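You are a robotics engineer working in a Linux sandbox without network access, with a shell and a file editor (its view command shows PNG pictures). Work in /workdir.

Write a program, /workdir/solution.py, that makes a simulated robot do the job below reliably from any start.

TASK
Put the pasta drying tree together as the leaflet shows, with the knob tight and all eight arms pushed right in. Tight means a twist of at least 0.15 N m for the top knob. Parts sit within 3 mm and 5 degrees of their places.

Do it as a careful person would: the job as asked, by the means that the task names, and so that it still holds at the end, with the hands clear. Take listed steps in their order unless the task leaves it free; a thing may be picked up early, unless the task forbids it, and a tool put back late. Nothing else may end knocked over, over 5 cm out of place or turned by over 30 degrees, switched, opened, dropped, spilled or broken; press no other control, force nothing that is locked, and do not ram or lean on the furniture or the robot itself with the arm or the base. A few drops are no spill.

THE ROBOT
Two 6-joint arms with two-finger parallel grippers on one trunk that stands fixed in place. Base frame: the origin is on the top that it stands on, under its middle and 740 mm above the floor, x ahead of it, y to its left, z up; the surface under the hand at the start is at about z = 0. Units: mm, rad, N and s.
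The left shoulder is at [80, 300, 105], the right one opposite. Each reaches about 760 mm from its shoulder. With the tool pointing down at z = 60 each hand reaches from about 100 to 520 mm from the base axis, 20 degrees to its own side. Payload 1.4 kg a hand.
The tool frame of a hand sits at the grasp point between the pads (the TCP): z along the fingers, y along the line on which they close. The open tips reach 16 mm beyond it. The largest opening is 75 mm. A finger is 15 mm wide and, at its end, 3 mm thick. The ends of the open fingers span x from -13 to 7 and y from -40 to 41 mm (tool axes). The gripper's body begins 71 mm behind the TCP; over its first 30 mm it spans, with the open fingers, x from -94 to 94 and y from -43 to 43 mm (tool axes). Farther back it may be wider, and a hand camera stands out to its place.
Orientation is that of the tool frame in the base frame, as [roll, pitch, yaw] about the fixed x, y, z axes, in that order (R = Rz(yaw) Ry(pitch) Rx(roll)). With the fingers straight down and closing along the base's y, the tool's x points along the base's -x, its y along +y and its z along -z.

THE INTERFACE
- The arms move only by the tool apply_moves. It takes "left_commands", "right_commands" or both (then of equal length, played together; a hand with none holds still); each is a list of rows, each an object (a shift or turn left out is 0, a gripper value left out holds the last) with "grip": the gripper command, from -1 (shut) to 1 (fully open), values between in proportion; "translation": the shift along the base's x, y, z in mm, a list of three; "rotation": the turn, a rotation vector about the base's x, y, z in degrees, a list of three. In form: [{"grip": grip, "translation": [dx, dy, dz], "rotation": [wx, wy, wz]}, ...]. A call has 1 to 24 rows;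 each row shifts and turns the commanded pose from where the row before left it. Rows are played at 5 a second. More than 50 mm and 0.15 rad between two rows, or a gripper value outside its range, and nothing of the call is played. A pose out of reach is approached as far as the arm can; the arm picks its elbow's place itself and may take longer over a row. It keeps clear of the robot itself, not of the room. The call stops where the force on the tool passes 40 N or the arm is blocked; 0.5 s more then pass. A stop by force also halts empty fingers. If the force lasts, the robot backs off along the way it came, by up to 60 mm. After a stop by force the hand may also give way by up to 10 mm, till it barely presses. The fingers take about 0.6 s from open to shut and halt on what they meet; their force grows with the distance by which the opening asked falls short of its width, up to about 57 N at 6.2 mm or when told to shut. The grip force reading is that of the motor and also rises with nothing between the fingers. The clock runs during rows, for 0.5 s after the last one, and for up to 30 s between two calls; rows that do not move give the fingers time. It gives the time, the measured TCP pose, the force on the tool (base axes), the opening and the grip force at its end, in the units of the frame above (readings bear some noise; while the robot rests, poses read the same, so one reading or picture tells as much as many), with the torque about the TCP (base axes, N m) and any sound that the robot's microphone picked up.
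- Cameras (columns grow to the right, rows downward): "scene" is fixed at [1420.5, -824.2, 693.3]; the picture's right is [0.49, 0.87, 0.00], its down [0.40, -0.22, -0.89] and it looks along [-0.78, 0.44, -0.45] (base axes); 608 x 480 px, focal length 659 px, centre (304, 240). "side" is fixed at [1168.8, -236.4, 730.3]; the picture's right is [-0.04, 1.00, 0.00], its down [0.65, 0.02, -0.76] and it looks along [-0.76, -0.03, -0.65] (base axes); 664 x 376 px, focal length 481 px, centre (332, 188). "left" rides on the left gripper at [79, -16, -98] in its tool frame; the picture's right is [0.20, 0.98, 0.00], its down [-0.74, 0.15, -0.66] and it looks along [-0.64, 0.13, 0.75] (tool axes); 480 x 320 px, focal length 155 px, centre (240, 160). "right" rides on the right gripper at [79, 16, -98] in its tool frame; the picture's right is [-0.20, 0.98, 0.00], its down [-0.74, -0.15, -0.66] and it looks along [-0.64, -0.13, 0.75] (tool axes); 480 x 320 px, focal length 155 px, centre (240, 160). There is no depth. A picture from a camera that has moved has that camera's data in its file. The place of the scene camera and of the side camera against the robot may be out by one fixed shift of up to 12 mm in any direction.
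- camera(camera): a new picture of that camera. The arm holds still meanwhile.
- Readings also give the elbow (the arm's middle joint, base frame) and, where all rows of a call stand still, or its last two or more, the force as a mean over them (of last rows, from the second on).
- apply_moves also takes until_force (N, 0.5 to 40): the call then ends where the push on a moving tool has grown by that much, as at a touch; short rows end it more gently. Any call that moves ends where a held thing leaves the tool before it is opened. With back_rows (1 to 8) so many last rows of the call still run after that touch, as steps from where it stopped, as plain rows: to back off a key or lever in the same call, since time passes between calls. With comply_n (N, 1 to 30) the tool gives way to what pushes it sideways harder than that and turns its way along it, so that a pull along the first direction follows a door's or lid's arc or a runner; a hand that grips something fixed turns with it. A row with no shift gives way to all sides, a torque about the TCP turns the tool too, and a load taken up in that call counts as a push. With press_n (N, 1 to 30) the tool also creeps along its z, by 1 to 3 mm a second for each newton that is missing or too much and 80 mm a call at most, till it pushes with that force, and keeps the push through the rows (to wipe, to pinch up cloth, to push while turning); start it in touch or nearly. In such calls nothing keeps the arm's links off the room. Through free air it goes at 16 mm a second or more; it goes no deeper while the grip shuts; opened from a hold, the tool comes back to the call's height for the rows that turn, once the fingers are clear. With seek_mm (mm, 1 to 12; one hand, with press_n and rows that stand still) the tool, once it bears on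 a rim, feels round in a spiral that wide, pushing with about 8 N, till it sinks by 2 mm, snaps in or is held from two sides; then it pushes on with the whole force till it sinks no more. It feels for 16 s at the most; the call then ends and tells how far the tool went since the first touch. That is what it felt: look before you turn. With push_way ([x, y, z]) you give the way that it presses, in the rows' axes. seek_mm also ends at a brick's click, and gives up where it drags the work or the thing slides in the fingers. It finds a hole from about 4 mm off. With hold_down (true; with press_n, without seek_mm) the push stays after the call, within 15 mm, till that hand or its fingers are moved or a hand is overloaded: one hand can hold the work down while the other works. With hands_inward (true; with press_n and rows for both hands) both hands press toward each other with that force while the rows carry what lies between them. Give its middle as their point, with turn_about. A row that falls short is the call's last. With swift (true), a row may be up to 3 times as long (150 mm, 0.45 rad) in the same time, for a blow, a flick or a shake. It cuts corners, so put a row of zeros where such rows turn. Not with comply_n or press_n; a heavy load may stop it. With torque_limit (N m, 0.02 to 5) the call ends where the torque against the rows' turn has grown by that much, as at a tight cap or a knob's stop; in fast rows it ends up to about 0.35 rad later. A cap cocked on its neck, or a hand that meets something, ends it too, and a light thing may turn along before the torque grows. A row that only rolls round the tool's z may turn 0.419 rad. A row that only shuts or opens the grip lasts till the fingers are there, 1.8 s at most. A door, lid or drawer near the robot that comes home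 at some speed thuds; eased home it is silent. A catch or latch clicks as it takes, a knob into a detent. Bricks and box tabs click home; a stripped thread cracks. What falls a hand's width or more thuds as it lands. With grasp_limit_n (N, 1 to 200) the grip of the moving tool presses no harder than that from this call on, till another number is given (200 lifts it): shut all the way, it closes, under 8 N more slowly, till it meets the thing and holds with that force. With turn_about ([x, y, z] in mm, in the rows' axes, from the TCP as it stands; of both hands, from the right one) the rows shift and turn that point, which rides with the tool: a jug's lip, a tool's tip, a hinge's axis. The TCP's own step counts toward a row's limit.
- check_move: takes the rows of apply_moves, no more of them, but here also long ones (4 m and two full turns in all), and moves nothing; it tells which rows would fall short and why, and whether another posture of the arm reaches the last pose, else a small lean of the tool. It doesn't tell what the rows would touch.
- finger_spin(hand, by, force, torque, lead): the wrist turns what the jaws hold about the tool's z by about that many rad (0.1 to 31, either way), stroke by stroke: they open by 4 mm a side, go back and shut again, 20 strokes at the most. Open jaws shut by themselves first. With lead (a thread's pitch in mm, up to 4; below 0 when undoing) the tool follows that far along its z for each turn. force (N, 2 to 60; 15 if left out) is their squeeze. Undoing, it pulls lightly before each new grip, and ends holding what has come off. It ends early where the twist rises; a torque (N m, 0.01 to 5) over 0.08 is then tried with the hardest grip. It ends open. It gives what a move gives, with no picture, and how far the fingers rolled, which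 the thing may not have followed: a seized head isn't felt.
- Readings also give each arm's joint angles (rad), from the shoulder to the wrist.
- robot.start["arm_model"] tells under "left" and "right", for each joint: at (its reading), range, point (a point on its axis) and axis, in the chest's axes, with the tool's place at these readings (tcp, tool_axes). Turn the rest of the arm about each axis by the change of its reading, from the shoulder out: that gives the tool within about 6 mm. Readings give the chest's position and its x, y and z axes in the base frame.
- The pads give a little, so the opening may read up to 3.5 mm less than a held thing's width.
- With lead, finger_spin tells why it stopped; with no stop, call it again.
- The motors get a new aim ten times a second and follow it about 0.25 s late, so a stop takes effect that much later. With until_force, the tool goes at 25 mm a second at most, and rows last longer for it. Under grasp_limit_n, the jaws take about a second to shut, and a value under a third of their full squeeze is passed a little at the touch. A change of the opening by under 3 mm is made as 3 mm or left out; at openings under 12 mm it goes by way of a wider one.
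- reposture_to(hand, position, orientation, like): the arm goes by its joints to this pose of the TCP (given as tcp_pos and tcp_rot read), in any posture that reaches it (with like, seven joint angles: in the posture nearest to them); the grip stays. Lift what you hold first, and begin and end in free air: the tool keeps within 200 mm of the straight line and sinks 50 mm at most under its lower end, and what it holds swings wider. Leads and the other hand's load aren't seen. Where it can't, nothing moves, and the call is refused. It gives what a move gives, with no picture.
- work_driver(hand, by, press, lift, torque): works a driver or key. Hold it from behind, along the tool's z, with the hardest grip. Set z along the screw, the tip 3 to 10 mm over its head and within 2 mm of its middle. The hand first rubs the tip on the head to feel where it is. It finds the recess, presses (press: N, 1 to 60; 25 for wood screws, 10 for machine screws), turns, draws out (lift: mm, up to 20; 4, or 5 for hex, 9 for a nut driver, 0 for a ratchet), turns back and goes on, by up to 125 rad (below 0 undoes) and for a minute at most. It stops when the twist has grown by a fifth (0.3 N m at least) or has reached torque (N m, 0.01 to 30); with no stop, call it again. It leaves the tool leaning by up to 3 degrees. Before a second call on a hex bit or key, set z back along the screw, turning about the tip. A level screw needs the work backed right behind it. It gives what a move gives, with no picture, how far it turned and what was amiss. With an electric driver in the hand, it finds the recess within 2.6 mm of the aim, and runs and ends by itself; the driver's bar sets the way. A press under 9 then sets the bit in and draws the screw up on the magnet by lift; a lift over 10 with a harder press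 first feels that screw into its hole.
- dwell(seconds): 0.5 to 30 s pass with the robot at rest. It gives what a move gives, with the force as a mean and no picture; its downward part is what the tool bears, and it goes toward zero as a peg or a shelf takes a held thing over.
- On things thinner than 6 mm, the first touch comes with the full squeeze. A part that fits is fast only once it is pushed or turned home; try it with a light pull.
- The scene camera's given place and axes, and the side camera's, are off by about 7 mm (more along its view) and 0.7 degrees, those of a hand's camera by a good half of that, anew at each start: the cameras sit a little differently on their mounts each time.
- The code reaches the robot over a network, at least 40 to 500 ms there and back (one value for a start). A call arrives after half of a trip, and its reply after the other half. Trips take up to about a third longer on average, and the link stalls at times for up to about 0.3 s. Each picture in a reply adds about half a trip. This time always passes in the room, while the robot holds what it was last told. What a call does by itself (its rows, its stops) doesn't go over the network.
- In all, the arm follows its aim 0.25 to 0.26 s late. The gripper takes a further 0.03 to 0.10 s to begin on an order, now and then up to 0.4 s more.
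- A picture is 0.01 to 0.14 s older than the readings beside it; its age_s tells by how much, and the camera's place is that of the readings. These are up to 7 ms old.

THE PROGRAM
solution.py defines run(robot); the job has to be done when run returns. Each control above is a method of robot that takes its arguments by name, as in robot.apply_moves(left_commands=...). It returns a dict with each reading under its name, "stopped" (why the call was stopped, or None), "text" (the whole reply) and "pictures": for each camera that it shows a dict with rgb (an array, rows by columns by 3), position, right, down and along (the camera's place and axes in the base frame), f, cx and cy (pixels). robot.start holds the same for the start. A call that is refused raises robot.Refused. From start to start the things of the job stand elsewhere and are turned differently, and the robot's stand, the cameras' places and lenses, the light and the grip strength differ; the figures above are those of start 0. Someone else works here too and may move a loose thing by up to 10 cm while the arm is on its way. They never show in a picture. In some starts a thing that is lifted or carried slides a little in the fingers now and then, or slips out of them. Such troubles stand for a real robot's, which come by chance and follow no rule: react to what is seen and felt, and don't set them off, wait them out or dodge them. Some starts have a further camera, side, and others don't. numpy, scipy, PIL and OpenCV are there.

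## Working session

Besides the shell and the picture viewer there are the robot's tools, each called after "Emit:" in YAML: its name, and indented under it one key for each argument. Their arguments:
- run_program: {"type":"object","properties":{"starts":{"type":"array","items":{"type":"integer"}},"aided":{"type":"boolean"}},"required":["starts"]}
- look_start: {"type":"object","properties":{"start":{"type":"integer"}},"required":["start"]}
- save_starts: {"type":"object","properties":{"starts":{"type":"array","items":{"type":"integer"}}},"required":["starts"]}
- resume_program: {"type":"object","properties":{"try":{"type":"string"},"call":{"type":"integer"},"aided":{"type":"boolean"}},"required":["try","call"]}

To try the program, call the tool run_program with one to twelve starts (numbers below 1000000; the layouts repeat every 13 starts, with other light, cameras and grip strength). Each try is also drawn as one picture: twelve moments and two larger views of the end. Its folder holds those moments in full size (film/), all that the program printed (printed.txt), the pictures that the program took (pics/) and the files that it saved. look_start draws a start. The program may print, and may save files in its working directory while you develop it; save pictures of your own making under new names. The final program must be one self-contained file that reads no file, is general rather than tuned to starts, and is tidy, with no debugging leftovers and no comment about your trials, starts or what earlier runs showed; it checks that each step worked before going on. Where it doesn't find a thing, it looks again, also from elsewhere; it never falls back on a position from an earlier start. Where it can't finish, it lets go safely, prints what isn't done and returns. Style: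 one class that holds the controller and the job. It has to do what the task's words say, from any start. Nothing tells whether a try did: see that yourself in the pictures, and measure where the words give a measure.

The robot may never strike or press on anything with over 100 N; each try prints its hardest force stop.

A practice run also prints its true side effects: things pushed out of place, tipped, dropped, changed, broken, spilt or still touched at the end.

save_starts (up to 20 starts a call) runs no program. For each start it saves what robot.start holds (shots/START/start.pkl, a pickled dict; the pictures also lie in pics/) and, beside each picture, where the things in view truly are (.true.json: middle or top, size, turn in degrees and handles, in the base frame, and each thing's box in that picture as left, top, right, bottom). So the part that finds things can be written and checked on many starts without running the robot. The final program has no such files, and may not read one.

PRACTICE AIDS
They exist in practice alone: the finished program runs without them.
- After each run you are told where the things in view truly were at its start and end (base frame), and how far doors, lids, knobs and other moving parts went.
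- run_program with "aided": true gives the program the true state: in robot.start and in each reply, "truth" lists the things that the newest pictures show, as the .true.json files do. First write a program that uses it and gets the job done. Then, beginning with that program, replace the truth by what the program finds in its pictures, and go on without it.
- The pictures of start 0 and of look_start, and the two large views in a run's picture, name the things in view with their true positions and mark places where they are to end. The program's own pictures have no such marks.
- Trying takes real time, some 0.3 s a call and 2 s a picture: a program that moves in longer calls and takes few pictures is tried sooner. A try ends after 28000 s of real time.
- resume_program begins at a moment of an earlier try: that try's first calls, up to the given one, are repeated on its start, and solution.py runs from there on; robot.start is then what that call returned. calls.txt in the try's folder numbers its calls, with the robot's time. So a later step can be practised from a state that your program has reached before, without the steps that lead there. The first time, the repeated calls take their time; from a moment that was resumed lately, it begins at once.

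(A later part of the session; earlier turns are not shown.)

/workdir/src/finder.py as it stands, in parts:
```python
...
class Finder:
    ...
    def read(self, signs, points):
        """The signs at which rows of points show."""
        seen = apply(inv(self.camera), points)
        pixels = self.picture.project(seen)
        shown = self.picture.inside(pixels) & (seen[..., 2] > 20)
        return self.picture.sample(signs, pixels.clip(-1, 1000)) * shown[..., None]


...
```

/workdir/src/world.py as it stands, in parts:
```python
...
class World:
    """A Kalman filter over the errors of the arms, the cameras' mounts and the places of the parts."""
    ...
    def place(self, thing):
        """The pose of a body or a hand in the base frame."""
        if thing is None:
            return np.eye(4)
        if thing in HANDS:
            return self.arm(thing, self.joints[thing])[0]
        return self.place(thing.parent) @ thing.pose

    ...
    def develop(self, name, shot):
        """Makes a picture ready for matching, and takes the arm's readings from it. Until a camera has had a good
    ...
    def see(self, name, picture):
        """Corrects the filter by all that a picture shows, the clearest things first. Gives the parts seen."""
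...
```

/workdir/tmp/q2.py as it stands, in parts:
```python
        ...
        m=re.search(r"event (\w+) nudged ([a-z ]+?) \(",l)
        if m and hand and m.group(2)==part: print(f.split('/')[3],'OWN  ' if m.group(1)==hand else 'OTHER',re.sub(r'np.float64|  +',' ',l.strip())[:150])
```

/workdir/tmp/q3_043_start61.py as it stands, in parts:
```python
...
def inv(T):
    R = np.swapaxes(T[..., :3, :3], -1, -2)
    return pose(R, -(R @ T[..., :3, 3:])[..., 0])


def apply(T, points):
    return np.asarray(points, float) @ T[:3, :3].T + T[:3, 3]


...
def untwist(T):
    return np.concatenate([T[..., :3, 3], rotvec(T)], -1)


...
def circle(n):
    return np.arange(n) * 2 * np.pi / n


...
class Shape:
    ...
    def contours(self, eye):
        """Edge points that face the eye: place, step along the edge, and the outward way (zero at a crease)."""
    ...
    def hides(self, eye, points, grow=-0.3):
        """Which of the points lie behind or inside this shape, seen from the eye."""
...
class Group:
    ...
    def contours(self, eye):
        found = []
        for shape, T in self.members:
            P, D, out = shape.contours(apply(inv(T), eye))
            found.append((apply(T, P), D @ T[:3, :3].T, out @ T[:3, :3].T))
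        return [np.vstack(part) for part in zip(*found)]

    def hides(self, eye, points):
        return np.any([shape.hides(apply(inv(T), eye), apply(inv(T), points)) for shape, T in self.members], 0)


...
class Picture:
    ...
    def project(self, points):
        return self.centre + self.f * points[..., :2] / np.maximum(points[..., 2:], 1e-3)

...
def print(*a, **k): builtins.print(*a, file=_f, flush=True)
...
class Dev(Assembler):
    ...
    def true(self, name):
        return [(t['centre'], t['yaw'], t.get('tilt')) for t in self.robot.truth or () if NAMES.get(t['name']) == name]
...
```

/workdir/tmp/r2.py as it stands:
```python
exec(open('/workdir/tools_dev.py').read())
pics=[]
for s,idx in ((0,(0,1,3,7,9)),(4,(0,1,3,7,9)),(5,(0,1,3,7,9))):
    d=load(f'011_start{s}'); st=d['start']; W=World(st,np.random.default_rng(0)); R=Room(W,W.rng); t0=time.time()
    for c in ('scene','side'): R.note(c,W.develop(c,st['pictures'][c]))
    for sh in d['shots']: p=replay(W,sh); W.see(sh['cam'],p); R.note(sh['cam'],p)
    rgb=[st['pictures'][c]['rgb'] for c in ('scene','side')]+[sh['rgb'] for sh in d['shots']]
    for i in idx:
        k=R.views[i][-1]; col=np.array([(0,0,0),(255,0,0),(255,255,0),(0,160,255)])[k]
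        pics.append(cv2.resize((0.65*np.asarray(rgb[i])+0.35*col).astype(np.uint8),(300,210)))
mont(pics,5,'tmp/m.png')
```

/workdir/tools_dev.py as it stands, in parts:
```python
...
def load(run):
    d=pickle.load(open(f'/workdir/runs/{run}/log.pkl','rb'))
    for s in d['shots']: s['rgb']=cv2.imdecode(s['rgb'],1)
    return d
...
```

View /workdir/tmp/m.png

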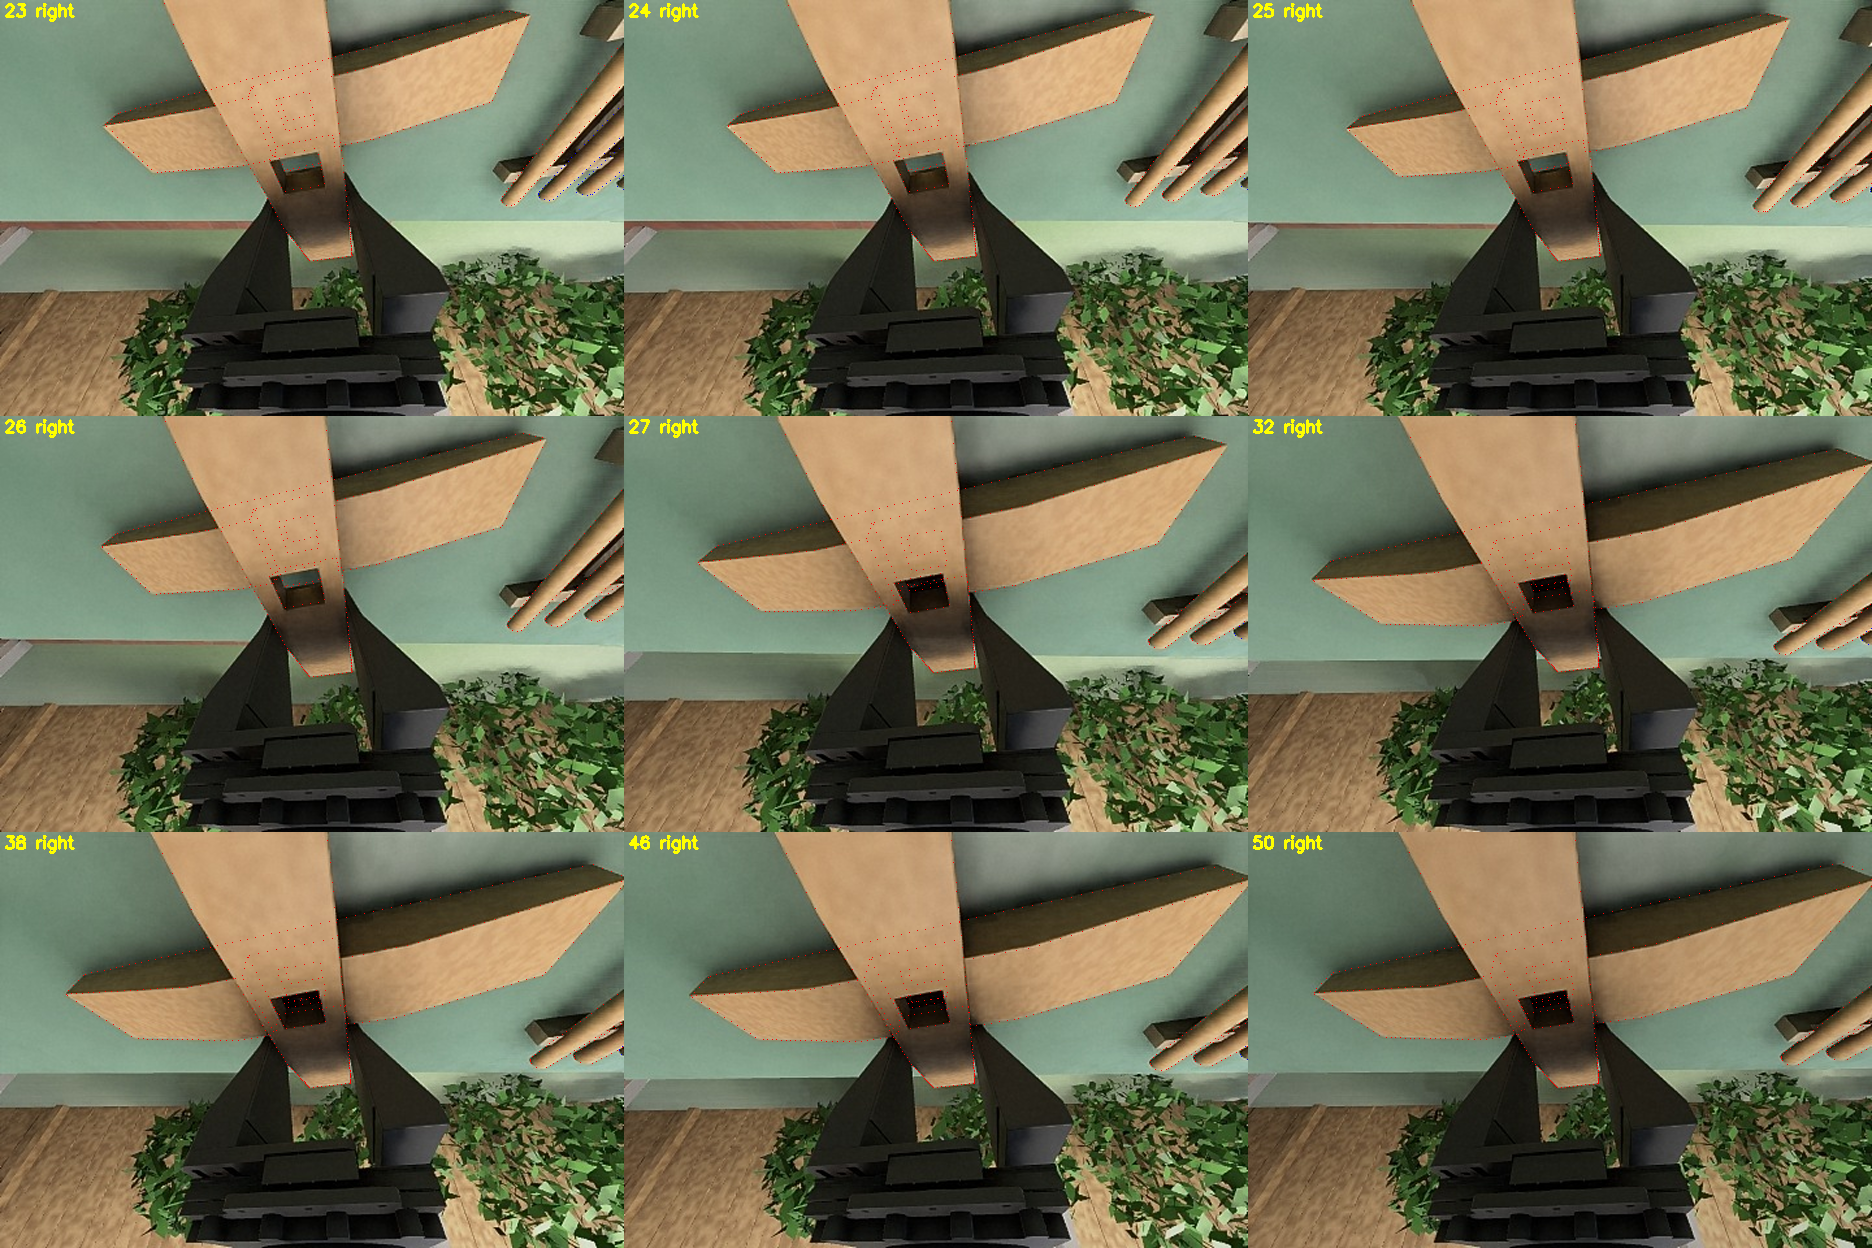

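```bash
cd /workdir; cat src/finder.py; cat > tmp/r1.py <<'EOF'
exec(open('/workdir/tools_dev.py').read())
d=pickle.load(open(f'/workdir/runs/{sys.argv[1]}/log.pkl','rb'))
start=d['start']
W=World(start,np.random.default_rng(0))
cam0={c:W.place(W.cameras[c]) for c in W.cameras}
ims=[]
for c in W.cameras:
    p=W.develop(c,start['pictures'][c]); s=W.see(c,p)
    print('==',c,'unsure',getattr(W,'unsure',None),'seen',[b.name for b in s if b.name!='dowel'],W.events)
    print('   fits',{b.name:f for b,f in W.fits.items() if b.name!='dowel'})
    for b in W.parts:
        if b.name!='dowel': print('   ',b.name,apply(W.place(b),b.shape.middle))
    for k in W.cameras: print('   cam',k,untwist(inv(cam0[k])@W.place(W.cameras[k]))*U)
    im=np.ascontiguousarray(np.asarray(start['pictures'][c]['rgb'])[...,::-1]); K=1.5; im=cv2.resize(im,None,fx=K,fy=K,interpolation=cv2.INTER_CUBIC)
    for b in W.parts:
        if not len(b.shape.edges): continue
        X=inv(W.place(W.cameras[c]))@W.place(b); eye=inv(X)[:3,3]; P=b.shape.contours(eye)[0]; P=P[~b.shape.hides(eye,P)][::2]; q=apply(X,P); q=q[q[:,2]>20]
        for u in (p.project(q)+0.5)*K:
            if abs(u).max()<3000: cv2.circle(im,tuple(int(x) for x in u),0,(0,0,255) if b in s else (255,0,0),-1)
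    ims.append(im)
h=max(i.shape[0] for i in ims); w=max(i.shape[1] for i in ims); ims=[np.pad(i,((0,h-i.shape[0]),(0,w-i.shape[1]),(0,0))) for i in ims]; ims+=[0*ims[0]]*(-len(ims)%2)
cv2.imwrite('/workdir/tmp/m.png',np.vstack([np.hstack(ims[i:i+2]) for i in range(0,len(ims),2)]))
EOF
./py tmp/r1.py 044_start67 2>&1 | sed 's/np.float64//g; s/  */ /g' | cut -c1-420
```

```text
# ---------------------------------------------------------------- finding things that lie on the table

def hull(pixels):
    return cv2.convexHull(np.float32(pixels))


def centroid(polygon):
    moments = cv2.moments(polygon)
    return np.array([moments['m10'], moments['m01']]) / max(moments['m00'], 1e-6)


def overlap(a, b):
    """The share of their union that two convex polygons have in common."""
    common = cv2.intersectConvexConvex(a, b)[0]
    return common / (cv2.contourArea(a) + cv2.contourArea(b) - common)


class Finder:
    """Tells what the patches of wood in one picture are, and how they lie."""

    ANYWHERE = sigmas((40, 40, 0.3), (0.2, 0.2, 5))

    def __init__(self, picture, camera, doubt, hidden):
        """doubt is the covariance of the camera's pose; hidden tells which points in its frame are covered."""
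        self.picture, self.camera, self.doubt, self.hidden = picture, camera, doubt, hidden

    def ground(self, pixels, height):
        rays = (pixels - self.picture.centre) / self.picture.f @ self.camera[:3, :2].T + self.camera[:3, 2]
        return self.camera[:3, 3] + rays * (self.camera[2, 3] - height) / np.maximum(-rays[..., 2:], 1e-3)

    def silhouette(self, shape, X):
        return hull(self.picture.project(apply(X, shape.corners)))

    def patches(self, known):
        """The outlines and colours of the patches of wood on the table, less the known (shape, pose) pairs."""
        picture = self.picture
        taken = np.zeros(picture.size[::-1], np.uint8)
        for shape, T in known:
            X = inv(self.camera) @ T
            if apply(X, shape.corners)[:, 2].min() > 5:
                cv2.fillConvexPoly(taken, np.int32(self.silhouette(shape, X).round()), 1)
        taken = cv2.dilate(taken, np.ones((5, 5))) > 0
        wood = cv2.morphologyEx(np.uint8(picture.colours['wood'] > 0.5), cv2.MORPH_CLOSE, np.ones((2, 2)))
        count, labels, boxes, centres = cv2.connectedComponentsWithStats(np.uint8((wood > 0) & ~taken))
        for label in range(1, count):
            far = norm(self.ground(centres[label], 15) - self.camera[:3, 3])
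            if boxes[label, 4] < max(45, (18 * picture.f / far) ** 2) or far > 5 * picture.f:
                continue
            patch = np.uint8(labels == label)
            ring = (cv2.dilate(patch, np.ones((11, 11))) > cv2.dilate(patch, np.ones((5, 5)))) & ~taken
            table = ring & (picture.colours['table'] > 0.5)
            if table.sum() > 0.4 * ring.sum():
                light = picture.tones[..., 2]
                yield hull(np.argwhere(patch)[:, ::-1]), np.percentile(light[patch > 0], 80) - np.median(light[table])

    def guesses(self, outline, shape, rest):
        """The two poses in which a shape that rests this way would cover a patch best: (overlap, pose)."""
        centre, back, middle = centroid(outline), inv(self.camera), apply(rest, shape.middle)
        corners = cv2.boxPoints(cv2.minAreaRect(np.float32(self.ground(outline[:, 0], 15)[:, :2])))
        yaws = rz(np.arctan2(*(corners[1] - corners[0])[::-1]) + circle(24))
        fits = []
        for T in moved(yaws @ moved(rest, -middle), self.ground(centre, middle[2])):
            drawn = self.silhouette(shape, back @ T)
            if 0.4 < cv2.contourArea(drawn) / (cv2.contourArea(outline) + 1) < 2.2:
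                aside = centre - centroid(drawn)
                fits.append((overlap(np.float32(drawn + aside), outline),
                             moved(T, self.ground(centre + aside, middle[2]) - self.ground(centre, middle[2]))))
        return sorted(fits, key=lambda fit: -fit[0])[:2]

    def leeway(self, shape, T):
        """How far a guessed pose may be off, as a covariance in the shape's frame."""
        middle = apply(T, shape.middle)
        sight = middle - self.camera[:3, 3]
        level, view = inv(T) @ pose(p=middle), adjoint(inv(T))
        cov = view @ self.doubt @ view.T + scatter(self.ANYWHERE, level)
        across = np.linalg.svd(sight[None])[2][1:] @ adjoint(inv(level))[:3]
        noise = (1.5 + 1.5 * norm(sight) / self.picture.f) ** 2 * np.eye(2)
        return cov - cov @ across.T @ np.linalg.solve(across @ cov @ across.T + noise, across @ cov)

    def identify(self, outline, tone, kinds, rng):
        """Which of the named shapes a patch is: (name, guessed pose, fit); None unless one is clearly the best."""
        guesses = [(cover, name, i, T) for name, shape in kinds.items()
                   if (tone < -0.2 if shape.colour == 'dark' else tone > -0.35)
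                   for i, rest in enumerate(shape.rests) for cover, T in self.guesses(outline, shape, rest)]
        enough = max([0.55] + [guess[0] - 0.17 for guess in guesses])
        scores, verdicts = {None: 0.67}, {}
        for cover, name, i, T in guesses:
            shape = kinds[name]
            fit = cover > enough and match(self.picture, shape, inv(self.camera) @ T, self.leeway(shape, T),
                                           self.hidden, rng)
            if fit:
                score = fit[1] - 0.5 * (1 - overlap(self.silhouette(shape, fit[0]), outline)) + 0.04 * (i == 0)
                if score > scores.get((name, i), 0):
                    scores[name, i], verdicts[name, i] = score, (name, T, fit)
        best, *others = sorted(scores, key=scores.get, reverse=True)
        self.scores = scores #D
        return verdicts[best] if best and scores[best] - scores[others[0]] > 0.05 else None

    def signs(self, colour, inside_table):
        """For each pixel: how much it speaks for a stray part of a colour, and how well it lies on the edge of one."""
        picture, colours = self.picture, self.picture.colours
        stray = cv2.dilate(np.uint8(picture.covered(self.hidden, 2)), np.ones((3, 3))) == 0
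        over = inside_table(picture.on_plane(self.camera)) > 20
        wood = colours[colour] * over * (0.35 + 0.65 * stray)
        edge = picture.edges.max(0) * cv2.dilate(colours[colour] * over, np.ones((3, 3)))
        return np.float32(np.dstack([wood - 2 * colours['table'] * stray, cv2.GaussianBlur(edge, (0, 0), 1)]))

    def read(self, signs, points):
        """The signs at which rows of points show."""
        seen = apply(inv(self.camera), points)
        pixels = self.picture.project(seen)
        shown = self.picture.inside(pixels) & (seen[..., 2] > 20)
        return self.picture.sample(signs, pixels.clip(-1, 1000)) * shown[..., None]


class Litter:
    """What several pictures show of a stray part near a place, where it may lean on others in any attitude."""

    CELL, CELLS = 3.0, (160, 160, 38)

    def __init__(self, shape, finders, place, inside_table, scene, rng):
        self.shape, self.finders, self.rng = shape, finders, rng
        self.corner = place * [1, 1, 0] - [240, 240, 6]
        self.inner, self.rims = shape.probes(rng)
        spreads = np.sqrt(np.mean(self.rims ** 2, 0))
        self.reach = np.r_[np.sqrt(np.maximum(spreads / 12, 1)), 1 / np.sqrt(spreads @ spreads - spreads ** 2)]
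        signs = [finder.signs(shape.colour, inside_table) for finder in finders]
        self.wood, self.edges = np.zeros((2,) + self.CELLS, np.float32)
        for i in range(self.CELLS[0]):
            slab = self.corner + self.CELL * (np.indices((1,) + self.CELLS[1:])[:, 0].transpose(1, 2, 0) + i * EX)
            mean = np.mean([finder.read(some, slab) for finder, some in zip(finders, signs)], 0)
            mean[slab[..., 2] < -1] = -2, 0
            for other, T in scene:
                near = norm(slab - apply(T, other.middle)) < other.radius
                near[near] = other.contains(apply(inv(T), slab[near]), -1.5)
                mean[near] = -2, 0
            self.wood[i], self.edges[i] = mean.transpose(2, 0, 1)

    def mean(self, field, points, poses):
        cells = np.moveaxis((carry(poses, points) - self.corner) / self.CELL, -1, 0)
        return ndimage.map_coordinates(field, cells, order=1, mode='nearest').mean(-1)

    def fill(self, poses):
        """How well the part fills the stray wood, with its middle at these poses."""
        return self.mean(self.wood, np.vstack([self.inner, self.rims[:40]]), poses)

    def score(self, poses):
        return self.fill(poses) + 1.5 * self.mean(self.edges, self.rims, poses)

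    def fullest(self, poses, count):
        fills = np.concatenate([self.fill(some) for some in np.array_split(poses, 10)])
        return poses[np.argsort(-fills)[:count]]

    def climb(self, poses, steps):
        """Betters the poses by random steps of these sizes; gives them with the best first."""
        for step in steps:
            moves = np.vstack([np.zeros(6), step * self.reach * self.rng.standard_normal((50, 6))])
            trials = poses[:, None] @ twist(moves)
            poses = trials[np.arange(len(poses)), self.score(trials).argmax(1)]
        return poses[np.argsort(-self.score(poses))]

    def guesses(self):
        """Likely poses of the part's middle."""
        full = self.corner + self.CELL * np.argwhere(self.wood > 0.4)
        if not len(full):
            return []
        seeds = pose(Rotation.random(20000, self.rng).as_matrix(), self.rng.choice(full, 20000))
        poses = self.climb(self.fullest(seeds, 60), np.geomspace(9, 1.5, 12))
        turned = (poses[:20:4, None] @ pose(Rotation.create_group('O').as_matrix())).reshape(-1, 4, 4)
        return self.climb(np.vstack([poses[:20], self.fullest(turned, 60)]), np.geomspace(6, 0.6, 16))[:36:3]

    def judge(self, guess):
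        """Draws a guess onto the edges in all the pictures. Gives its merit, which is 0 if it fails, and its pose."""
        centred = shift(*-self.shape.middle)
        cov = scatter(sigmas(2 * self.reach[:3], np.minimum(1.5 * self.reach[3:] / DEG, 6)), inv(centred))
        T, fill = guess @ centred, self.fill(guess)
        fits = [fit for finder in self.finders
                if (fit := match(finder.picture, self.shape, inv(finder.camera) @ T, cov, finder.hidden, self.rng))]
        if len(fits) < 2 or fill < 0.25:
            return 0, T
        share = np.average([fit[1] for fit in fits], weights=[fit[4] for fit in fits])
        x = np.linalg.solve(sum(fit[2] for fit in fits) + np.linalg.inv(cov), sum(fit[3] for fit in fits))
        RUMMAGED.append((share, fill, T @ twist(x))) #D
        return (share + 0.5 * fill) * (share > 0.65), T @ twist(x)

    def find(self, rivals=()):
        """The pose in which the part lies; None if there is none that is clearly better than some rival poses."""
        enough = 0.1 + max((self.judge(T @ shift(*self.shape.middle))[0] for T in rivals), default=0)
        merit, T = max(map(self.judge, self.guesses()), key=lambda verdict: verdict[0], default=(0, None))
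        return T if merit > enough else None
RUMMAGED = [] #D
== scene unsure 0 seen [] [('found', 'rack', (0.91), False, array([ 44.38, 133.45, 12. ])), ('found', 'collar', (0.9), False, array([ -8.46, -135.87, 15. ]))]
 fits {}
 collar [ -5.79 -138.45 15.01]
 rack [ 6.31 148.37 6.74]
 cam scene [-0.34 -1.19 -4.15 0.37 0.03 -0.24]
 cam side [0. 0. 0. 0. 0. 0.]
 cam right [0. 0. 0. 0. 0. 0.]
 cam left [0. 0. 0. 0. 0. 0.]
== side unsure 12.194260645631603 seen ['rack', 'collar'] [('found', 'knob', (0.89), False, array([-111.28, 206.49, 17.5 ])), ('found', 'post', (0.88), False, array([ 403.06, -352.58, 14. ])), ('found', 'pale hub', (0.77), False, array([ 390.72, -514.16, 13. ])), ('found', 'dark hub', (0.89), False, array([ 479.72, -585.91, 13. ]))]
 fits {'side': ((0.64), 628), 'collar': ((0.78), 75), 'rack': ((0.69), 514)}
 post [ 408.42 -346.92 14. ]
 pale hub [ 393.65 -511.84 13.02]
 collar [ 29.01 -133.55 14.91]
 dark hub [ 481.19 -584.47 13.03]
 knob [-109.14 204.19 17.5 ]
 rack [ 53.98 138.26 6.78]
 cam scene [ -0.51 3.35 -10.04 0.25 0.26 0.15]
 cam side [ 2.79 -14.17 5.05 1.95 0.78 -0.1 ]
 cam right [0. 0. 0. 0. 0. 0.]
 cam left [0. 0. 0. 0. 0. 0.]
== right unsure 12.194260645631603 seen [] []
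 fits {'right': ((0.31), 948)}
 post [ 408.42 -346.92 14. ]
 pale hub [ 393.65 -511.84 13.02]
 collar [ 29.01 -133.55 14.91]
 dark hub [ 481.19 -584.47 13.03]
 knob [-109.14 204.19 17.5 ]
 rack [ 53.98 138.26 6.78]
 cam scene [ -0.51 3.35 -10.04 0.25 0.26 0.15]
 cam side [ 2.79 -14.17 5.05 1.95 0.78 -0.1 ]
 cam right [-0.45 0.17 6.22 -0.03 0.01 0.02]
 cam left [0. 0. 0. 0. 0. 0.]
== left unsure 0 seen [] []
 fits {}
 post [ 408.42 -346.92 14. ]
 pale hub [ 393.65 -511.84 13.02]
 collar [ 29.01 -133.55 14.91]
 dark hub [ 481.19 -584.47 13.03]
 knob [-109.14 204.19 17.5 ]
 rack [ 53.98 138.26 6.78]
 cam scene [ -0.51 3.35 -10.04 0.25 0.26 0.15]
 cam side [ 2.79 -14.17 5.05 1.95 0.78 -0.1 ]
 cam right [-0.45 0.17 6.22 -0.03 0.01 0.02]
 cam left [ 0.86 -1.7 -2.48 0.1 -0.1 -0.12]
```

View /workdir/tmp/m.png

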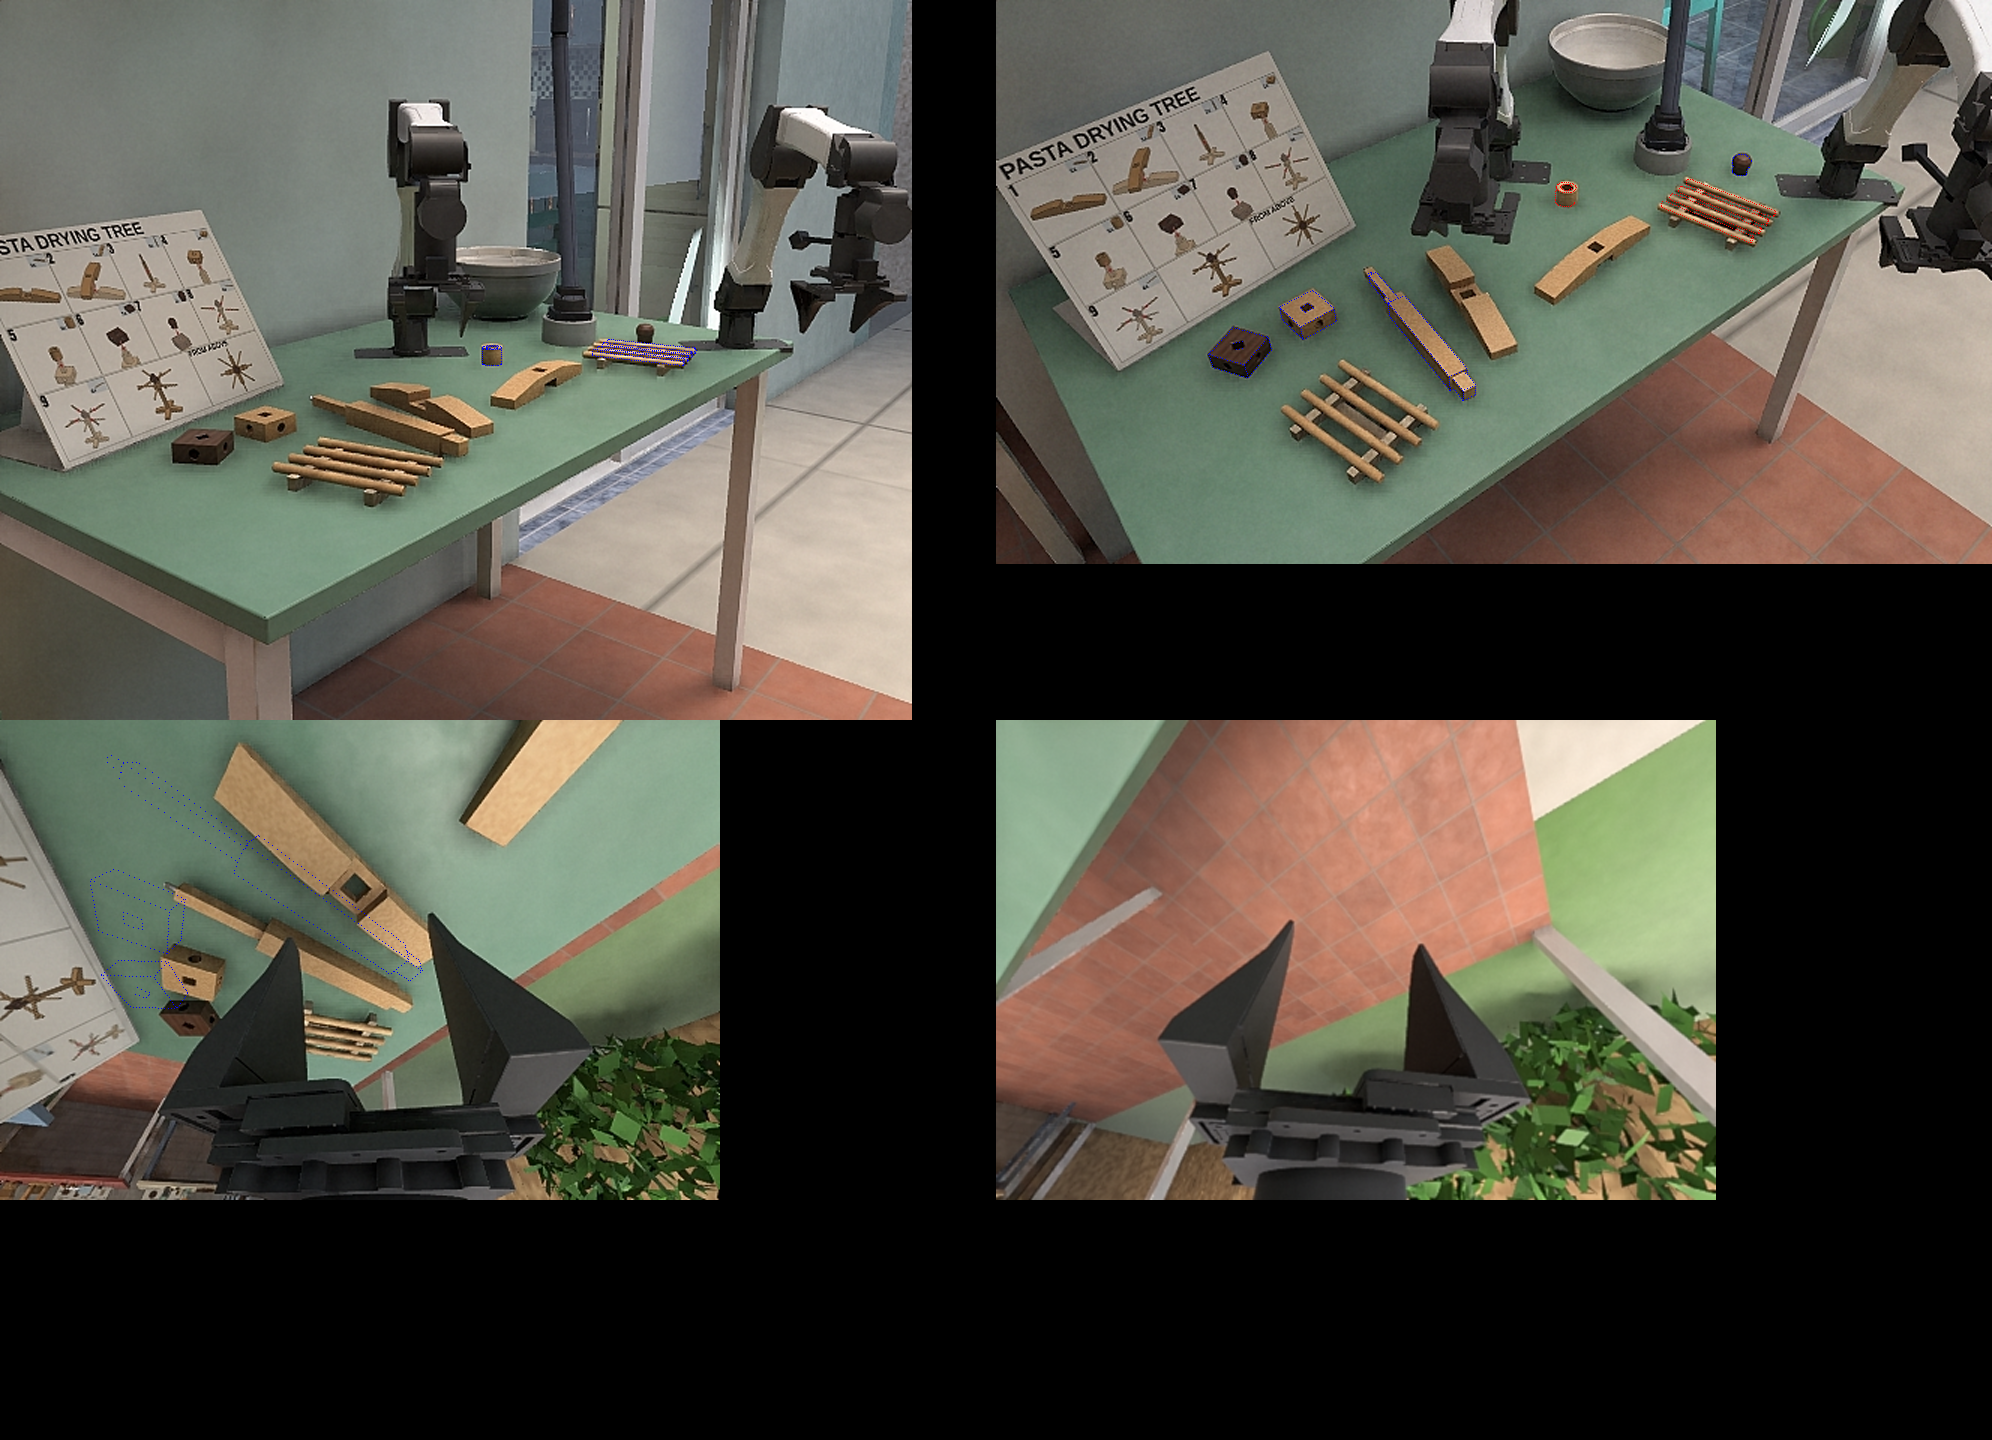

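```bash
cd /workdir; ls shots | tr '\n' ' '; ls shots/2 shots/2/pics; python3 -c "
import json,glob
f=glob.glob('/workdir/shots/2/pics/*scene*.true.json')[0]; print(json.dumps(json.load(open(f)))[:700])"; cat tools_dev.py; cat src/room.py; ls runs | grep -c start
```

```text
0 1 10 11 14 15 16 17 18 19 2 20 21 22 23 24 25 3 38 4 5 6 7 8 9 shots/2:
pics
start.pkl

shots/2/pics:
000_left.json
000_left.png
000_left.true.json
000_right.json
000_right.png
000_right.true.json
000_scene.json
000_scene.png
000_scene.true.json
000_side.json
000_side.png
000_side.true.json
{"time_s": 0.0, "things": [{"name": "lower cross foot", "centre": [414.0, -303.0, 15.0], "size": [240.0, 40.0, 30.0], "yaw": -148.0, "tilt": 0, "foot_top_z": [0.0, 30.0], "box": [251, 253, 307, 295]}, {"name": "upper cross foot", "centre": [302.0, -120.0, 15.0], "size": [240.0, 40.0, 30.0], "yaw": -38.0, "tilt": 0, "foot_top_z": [0.0, 30.0], "box": [318, 243, 389, 275]}, {"name": "pasta tree post", "centre": [482.0, -373.0, 14.0], "size": [28.0, 28.0, 300.0], "yaw": 130.0, "tilt": 90, "foot_top_z": [0.0, 28.0], "box": [211, 259, 280, 308]}, {"name": "pale hub", "centre": [473.0, -527.0, 13.0], "size": [58.0, 58.0, 26.0], "yaw": -131.0, "tilt": 0, "foot_top_z": [0.0, 26.0], "box": [155, 265, 
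import pickle,time,sys
import numpy as np
U=np.array([1,1,1,57.3,57.3,57.3])
for _f in ('kin','shapes','picture','finder','world','room'): exec(compile(open(f'/workdir/src/{_f}.py').read(),f'/workdir/src/{_f}.py','exec'))
from tools_mont import mont
from tools_truth import truth
np.set_printoptions(precision=2,suppress=True,linewidth=200)
NAMES={'lower cross foot':'lower foot','upper cross foot':'upper foot','pasta tree post':'post','pale hub':'pale hub','dark hub':'dark hub','spacer collar':'collar','top knob':'knob','drying arm':'dowel'}
def true_pose(t):
    c=np.array(t['centre']);R=rz(t['yaw']*DEG)
    if t['name']=='pasta tree post': R=R@rx(-np.pi/2); return moved(R,c-150*R[:3,2])
    if t['name']=='drying arm': return moved(R@rx(np.pi/2),c)
    return moved(R,[c[0],c[1],0])
def overlay(W,name,pic,rgb,k=2,seen=()):
    im=cv2.resize(np.asarray(rgb),None,fx=k,fy=k,interpolation=cv2.INTER_CUBIC); back=inv(W.place(W.cameras[name]))
    for p in W.parts:
        if not len(p.shape.edges): continue
        X=back@W.place(p); o=Outline(pic,p.shape,X,W.screen(name,[p]))
        if len(o.points):
            for u in o.at(X)[0]: cv2.circle(im,tuple(np.round((u+.5)*k-.5).astype(int)),1,(0,0,255) if p in seen else (255,0,0),-1)
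    return im
def load(run):
    d=pickle.load(open(f'/workdir/runs/{run}/log.pkl','rb'))
    for s in d['shots']: s['rgb']=cv2.imdecode(s['rgb'],1)
    return d
def replay(W,s):
    for h in HANDS: W.read(h,s['joints'][h]); W.opening[h]=s['opening'][h]
    return W.develop(s['cam'],s)
def showmap(R,T=()):
    im=np.zeros(R.CELLS+(3,),np.uint8); im[R.table>-5]=(60,140,60); h=R.heights; im[h>0]=np.clip(np.stack([80+h*.6,h*.3,h*.3],-1),0,255)[h>0]
    im=cv2.resize(im,None,fx=2,fy=2,interpolation=cv2.INTER_NEAREST)
    for t in T:
        c=(np.array(t['centre'][:2])-R.CORNER[:2])/5
        if t['name']=='leaflet': cv2.polylines(im,[np.int32((apply(rz(t['yaw']*DEG),[(210,96,0),(-210,96,0),(-210,-96,0),(210,-96,0)])[:,:2]/5+c)[:,::-1])],True,(255,255,255))
        else: cv2.circle(im,(int(c[1]),int(c[0])),3,(255,255,0),-1)
    return im[::-1,::-1]
def errors(W,T0):
    """position error of each part against the truth"""
    out=[]
    for t in T0:
        n=NAMES.get(t['name'])
        if not n: continue
        P=true_pose(t); c=[p for p in W.parts if p.name==n]
        if not c: out.append((n,None,None)); continue
        p=min(c,key=lambda p:norm(apply(W.place(p),p.shape.middle)-t['centre']))
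        out.append((n,norm(apply(W.place(p),p.shape.middle)-apply(P,p.shape.middle)),(gap(W.place(p)@p.shape.symmetries,P)[1].min()/DEG) if n not in('collar','knob','dowel') else np.arccos(min(1,abs(W.place(p)[:3,2]@P[:3,2])))/DEG))
    return out


# ---------------------------------------------------------------- where the arms can go

JOINT_REACH = np.array([450, 420, 330, 240, 180, 110.0])


class Room:
    """The table, what stands on it besides the parts, and the free ways between these."""

    CELL, CORNER, CELLS, TALLEST = 10.0, np.array([-400.0, -1100.0, 0.0]), (140, 160), 290
    FOOTPRINTS = (((0, 0), 75), (BASE['left'][:2], 125), (BASE['right'][:2], 125))
    LEEWAY, ELBOW_ROOM, BODY_ROOM = 5 * DEG, 12, 5

    def __init__(self, world, rng):
        self.world, self.rng = world, rng
        self.views, self.refused = [], {hand: [] for hand in HANDS}
        self.forgive()
        self.cells = self.CORNER[:2] + self.CELL * np.indices(self.CELLS).transpose(1, 2, 0)
        self.top, self.table, self.wall = None, np.zeros(self.CELLS), (EX, -200.0)
        self.set_heights(np.full(self.CELLS, self.TALLEST))

    def forgive(self):
        """Forgets the postures in which a step has failed, the extra room that the robot has asked for, and the slack
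        that a tight grasp has been allowed."""
        self.shunned, self.slack = {hand: [] for hand in HANDS}, 0
        self.elbow_room, self.body_room = self.ELBOW_ROOM, self.BODY_ROOM

    def set_heights(self, heights):
        self.heights = heights #D
        filled = (np.arange(40) * self.CELL <= heights[..., None]) & (heights[..., None] > 0)
        self.space = (ndimage.distance_transform_edt(~filled, self.CELL) - self.CELL).astype(np.float32)

    def lookup(self, field, points):
        cells = (points - self.CORNER[:field.ndim]) / self.CELL
        return ndimage.map_coordinates(field, np.moveaxis(cells, -1, 0), order=1, mode='nearest')

    def note(self, name, picture):
        """Keeps what a picture tells of free space: wherever table or wood shows, nothing else stands."""
        table = picture.colours['table'] > 0.5
        other = (~table & (picture.colours['wood'] < 0.5)).astype(np.uint8)
        broad = cv2.morphologyEx(other, cv2.MORPH_OPEN, np.ones((5, 5)))
        drawn = cv2.morphologyEx(broad & (picture.colours['robot'] < 0.5), cv2.MORPH_CLOSE, np.ones((21, 21)))
        free = table | ((broad | drawn) == 0)
        kinds = np.where(self.world.covered(name, picture), 0, 1 + free + table).astype(np.uint8)
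        self.views.append((name, self.world.joints.get(name), picture.f, picture.centre, kinds))

    def leaflet(self, solid, rim, facing):
        """The least and the greatest height of each cell, given that the leaflet leans back from its lower edge;
        that is sought among some cells."""
        edges = (shift(*self.cells[rim].T)[:, None] @ rz(facing + np.arange(-30, 31, 2) * DEG)).reshape(-1, 4, 4)
        strip = np.transpose(grid((8, 16, 30), np.arange(-200, 201, 25), 0))
        behind, before = (self.lookup(solid * 1.0, carry(edges, k * strip)[..., :2]).mean(1) for k in (-1, 1))
        self.leaflet_fit = (behind - before).max(), edges[(behind - before).argmax()] #D
        if np.max(behind - before, initial=0) < 0.7:
            return np.zeros(self.CELLS), np.full(self.CELLS, self.TALLEST)
        edge = edges[np.argmax(behind - before)]
        ahead, aside = np.moveaxis((self.cells - edge[:2, 3]) @ edge[:2, :2], -1, 0)
        slope, near = np.clip(24 - 2 * ahead, 0, self.TALLEST), np.abs(ahead + 5) < 145
        return slope * (near & (np.abs(aside) < 210)), np.where(near & (np.abs(aside) < 350), slope, self.TALLEST)

    def votes(self, levels):
        """For each cell and level, how many noted pictures show it blocked, before wood and before the table."""
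        voxels = np.concatenate([np.repeat(self.cells[:, :, None], len(levels), 2),
                                 np.broadcast_to(levels[:, None], self.CELLS + (len(levels), 1))], -1)
        votes = np.zeros((4,) + voxels.shape[:3], np.int16)
        for name, q, f, centre, kinds in self.views:
            camera = self.world.cameras[name].pose
            seen = apply(inv(camera if q is None else self.world.arm(name, q)[0] @ camera), voxels)
            pixels = np.rint(centre + f * seen[..., :2] / np.maximum(seen[..., 2:], 1e-3))
            shown = (seen[..., 2] > 30) & np.all((pixels >= 0) & (pixels < kinds.shape[::-1]), -1)
            shown &= (norm(seen) < 750) | (q is None)
            kind = np.zeros(shown.shape, np.uint8)
            kind[shown] = kinds[tuple(pixels[shown].astype(int).T[::-1])]
            votes += kind == np.arange(4)[:, None, None, None]
        return votes[1:]

    def outline(self, green):
        """How far each cell lies inside the table's top, given those that show its colour."""
        labels, _ = ndimage.label(ndimage.binary_closing(green, np.ones((5, 5))))
        near = labels[(norm(self.cells - [150, -150]) < 250) & (labels > 0)]
        corners = np.int32(hull(np.argwhere(labels == np.bincount(near, minlength=1).argmax())[:, ::-1]))
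        return ndimage.distance_transform_edt(cv2.fillConvexPoly(np.zeros(self.CELLS, np.uint8), corners, 1), self.CELL)

    def remap(self):
        """Carves the fixed obstacles out of all noted pictures. The table's outline is taken from the first ones,
        which look down from high enough to tell it from the walls."""
        levels = np.arange(0, self.TALLEST, 20)
        blocked, wood, table = self.votes(levels)
        green = ndimage.binary_opening(table[..., 0] > 0.5 * (wood + blocked)[..., 0], np.ones((3, 3)))
        if self.top is None:
            self.top = self.outline(green)
        top, standing = self.top > 0, wood + table <= 0.2 * blocked
        spots = self.cells[top]
        front = unit(np.linalg.eigh(np.cov(spots.T))[1][:, 0])
        front = min((rz(a)[:2, :2] @ front * np.sign(front[0]) for a in np.arange(-12, 13) * DEG),
                    key=lambda way: np.ptp(spots @ way))
        depth, side = self.cells @ front - min(spots @ front), front[::-1] * [-1, 1]
        inside = np.minimum(self.cells @ side - min(spots @ side), max(spots @ side) - self.cells @ side)
        behind = (depth < 400) & (inside > 0)
        own = np.any([norm(self.cells - centre) < radius for centre, radius in self.FOOTPRINTS], 0)
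        solid = ndimage.binary_opening(standing[..., 0] & ~own & (top | behind), np.ones((5, 5)))
        # A glossy thing mirrors the table at its foot, and shows only higher up.
        glossy = (standing & (blocked > 1))[..., :4].any(2) & ~own & behind & (inside > 70)
        bodies = solid | ndimage.binary_opening(glossy, np.ones((5, 5)))
        overhang = (ndimage.distance_transform_edt(~bodies) <= 5 - self.slack / 6) & ~own
        standing &= solid[..., None] | (overhang[..., None] & (blocked > 1))
        standing = ndimage.binary_opening(standing, np.ones((3, 3, 1)))
        rim = solid & (depth > 150) & ndimage.binary_dilation(green, iterations=2)
        least, most = self.leaflet(solid, rim, np.arctan2(front[1], front[0]))
        heights = np.clip(((standing & (levels < most[..., None])) * (levels + 20)).max(2), least, most)
        self.wall = np.r_[front, 0], min(spots @ front)
        self.set_heights(heights)
        self.table = ndimage.distance_transform_edt(top & ~own & (heights == 0), self.CELL) - self.CELL

    def scene(self, skip=()):
        parts = self.world.parts + [body for body in self.world.bodies if body.haunts]
        return [(part.shape, self.world.place(part)) for part in parts if part not in skip]

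    @staticmethod
    def own_room(hand, q, carried):
        """The distance from an arm to the trunk and the other base, and from what it carries to its own shoulder."""
        frames = chain(hand, q)
        centres, radii = arm_balls(frames, carried)
        fixed = [(np.eye(4), capsule) for capsule in TRUNK] + [(pose(p=BASE[OTHER[hand]]), c) for c in PLINTH]
        own = [(pose(p=BASE[hand]), capsule) for capsule in PLINTH] + list(zip(frames, SHOULDER))
        return np.min([(to_segment(centres[:, some], *np.moveaxis(carry(T, np.array([a, b], float)), -2, 0))
                        - 0.8 * radii[some]).min(1) - r
                       for some, capsules in ((slice(None), fixed), (slice(len(carried)), own))
                       for T, (a, b, r) in capsules], 0)

    def rooms(self, hand, q, carried, scene, others=()):
        """The room round an arm at these joint angles: of the hand and of the links to the things about, to the
        robot's body, and to other balls. With no scene, only the robot counts. The axis of the arm's base counts as
        body, because the arm folds over backward where the wrist crosses it."""
        if len(q) > 400:
            return np.concatenate([self.rooms(hand, part, carried, scene, others)
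                                   for part in np.array_split(q, len(q) // 400 + 1)])
        frames = chain(hand, q)
        centres, radii = arm_balls(frames, carried)
        things, arm = np.full((2,) + centres.shape[:2], 999.0)
        if scene is not None:
            things = np.min([centres[..., 2], self.lookup(self.space, centres) - 3,
                             centres @ self.wall[0] - self.wall[1] - 10], 0)
        flat, sizes = centres.reshape(-1, 3), np.tile(radii, len(q))
        squares = dot(flat, flat)

        def within(middle, reach):
            return np.flatnonzero(squares - 2 * flat @ middle + middle @ middle < (sizes + reach + 45) ** 2)
        for shape, T in scene or ():
            near = within(apply(T, shape.middle), shape.radius)
            things.flat[near] = np.minimum(things.flat[near], to_boxes(apply(inv(T), flat[near]), shape.boxes))
        for at, extents in others:
            for some in np.array_split(np.arange(len(at)), len(at) // 24 + 1):
                middle = at[some].mean(0)
                near = within(middle, max(norm(at[some] - middle) + extents[some]) + self.elbow_room)
                apart = (distances(at[some], flat[near]) - extents[some, None]).min(0)
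                arm.flat[near] = np.minimum(arm.flat[near], apart - self.elbow_room)
        body = self.own_room(hand, q, carried)
        if (close := body < 45).any():
            read = self.world.rough_readings(hand, fk(hand, q[close]))
            body[close] = np.minimum(self.own_room(hand, read, carried),
                                     self.own_room(hand, read + self.world.errors[hand][World.OFFSET], carried) + 5)
        body = np.minimum(2 * (body - self.body_room), dot(frames[5][:, :3, 3] - BASE[hand], frames[0][:, :3, 0]) - 45)
        for refused in self.refused[hand]:
            body = np.minimum(body, norm((q - refused) * JOINT_REACH) - 25)
        things, n = things - radii, len(carried)
        return np.stack([things[:, :n].min(1), things[:, n:].min(1), body, (arm - radii).min(1)], 1).clip(None, 45)

    def route(self, start, goal, free, trail, margin):
        """Joint angles to go by, in straight stretches that keep clear; None if there is no way. They are chosen
        among random ones and those of a trail by which the arm came."""
        ends = np.array([start, goal])
        at_ends = free(ends)

        def passable(a, b):
            q = np.linspace(a, b, int(norm((b - a) * JOINT_REACH) / 14) + 2)
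            away = distances(q * JOINT_REACH, ends * JOINT_REACH)[..., None]
            wanted = np.minimum(margin, (np.minimum(at_ends, 0.6 * at_ends) - 1.5 + 0.08 * away).min(1))
            return np.all(free(q[::5]) > wanted[::5]) and np.all(free(q) > wanted)
        if passable(start, goal):
            return ends
        for count, spread in ((150, 0.25), (400, 0.45), (900, 0.7)):
            share = np.clip(self.rng.uniform(-0.4, 1.4, (count, 1)), 0, 1)
            nodes = start + share * (goal - start) + spread * self.rng.uniform(0.3, 1.2, (count, 1)) * (
                self.rng.standard_normal((count, 6)) * [0.7, 0.7, 0.9, 1, 1, 1] - [0, 0.6, 0.4, 0, 0, 0])
            nodes = nodes[leeway(nodes) > 1.5 * self.LEEWAY]
            nodes = np.vstack([ends, *trail, nodes[free(nodes).min(1) > margin][:160]])
            lengths = distances(nodes * JOINT_REACH, nodes * JOINT_REACH) + 30
            proven = set()
            for _ in range(count):
                costs, before = dijkstra(lengths, indices=0, return_predecessors=True)
                if np.isinf(costs[1]):
                    break
                path = [1]
                while path[-1]:
                    path.append(before[path[-1]])
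                for step in zip(path, path[1:]):
                    if step not in proven and not passable(*nodes[list(step)]):
                        lengths[step] = lengths[step[::-1]] = 0
                        break
                    proven.add(step)
                else:
                    return nodes[path[::-1]]
        return None

    def viewpoints(self, hand, target, near, far, liking, count=9000):
        """Joint angles from which the hand's camera shows a point, best first. liking rates the camera's place."""
        rng, mount = self.rng, self.world.cameras[hand].pose
        away = unit(rng.standard_normal((count, 3)))
        away[:, 2] = np.abs(away[:, 2]) * 1.15 - 0.15
        away, distance = unit(away), rng.uniform(near, far, count)
        ray = unit(np.stack([rng.uniform(-0.8, 0.8, count), rng.uniform(-0.7, -0.3, count), np.ones(count)], 1))

        def frame(z, hint):
            x = unit(np.cross(hint, z))
            return pose(np.stack([x, np.cross(z, x), z], -1))
        camera = moved(frame(-away, rng.standard_normal((count, 3))) @ inv(frame(ray, EY)),
                       target + away * distance[:, None])
        q = ik(hand, camera @ inv(mount))
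        keep = (leeway(q) > 1.6 * self.LEEWAY) & (q[:, 2] > 38 * DEG)
        cost = (2 * (distance - near) / (far - near) + ray[:, 0] ** 2 - liking(away)
                + norm((q - self.world.joints[hand]) * JOINT_REACH) / 900)[keep]
        return q[keep][np.argsort(cost)]
140
```

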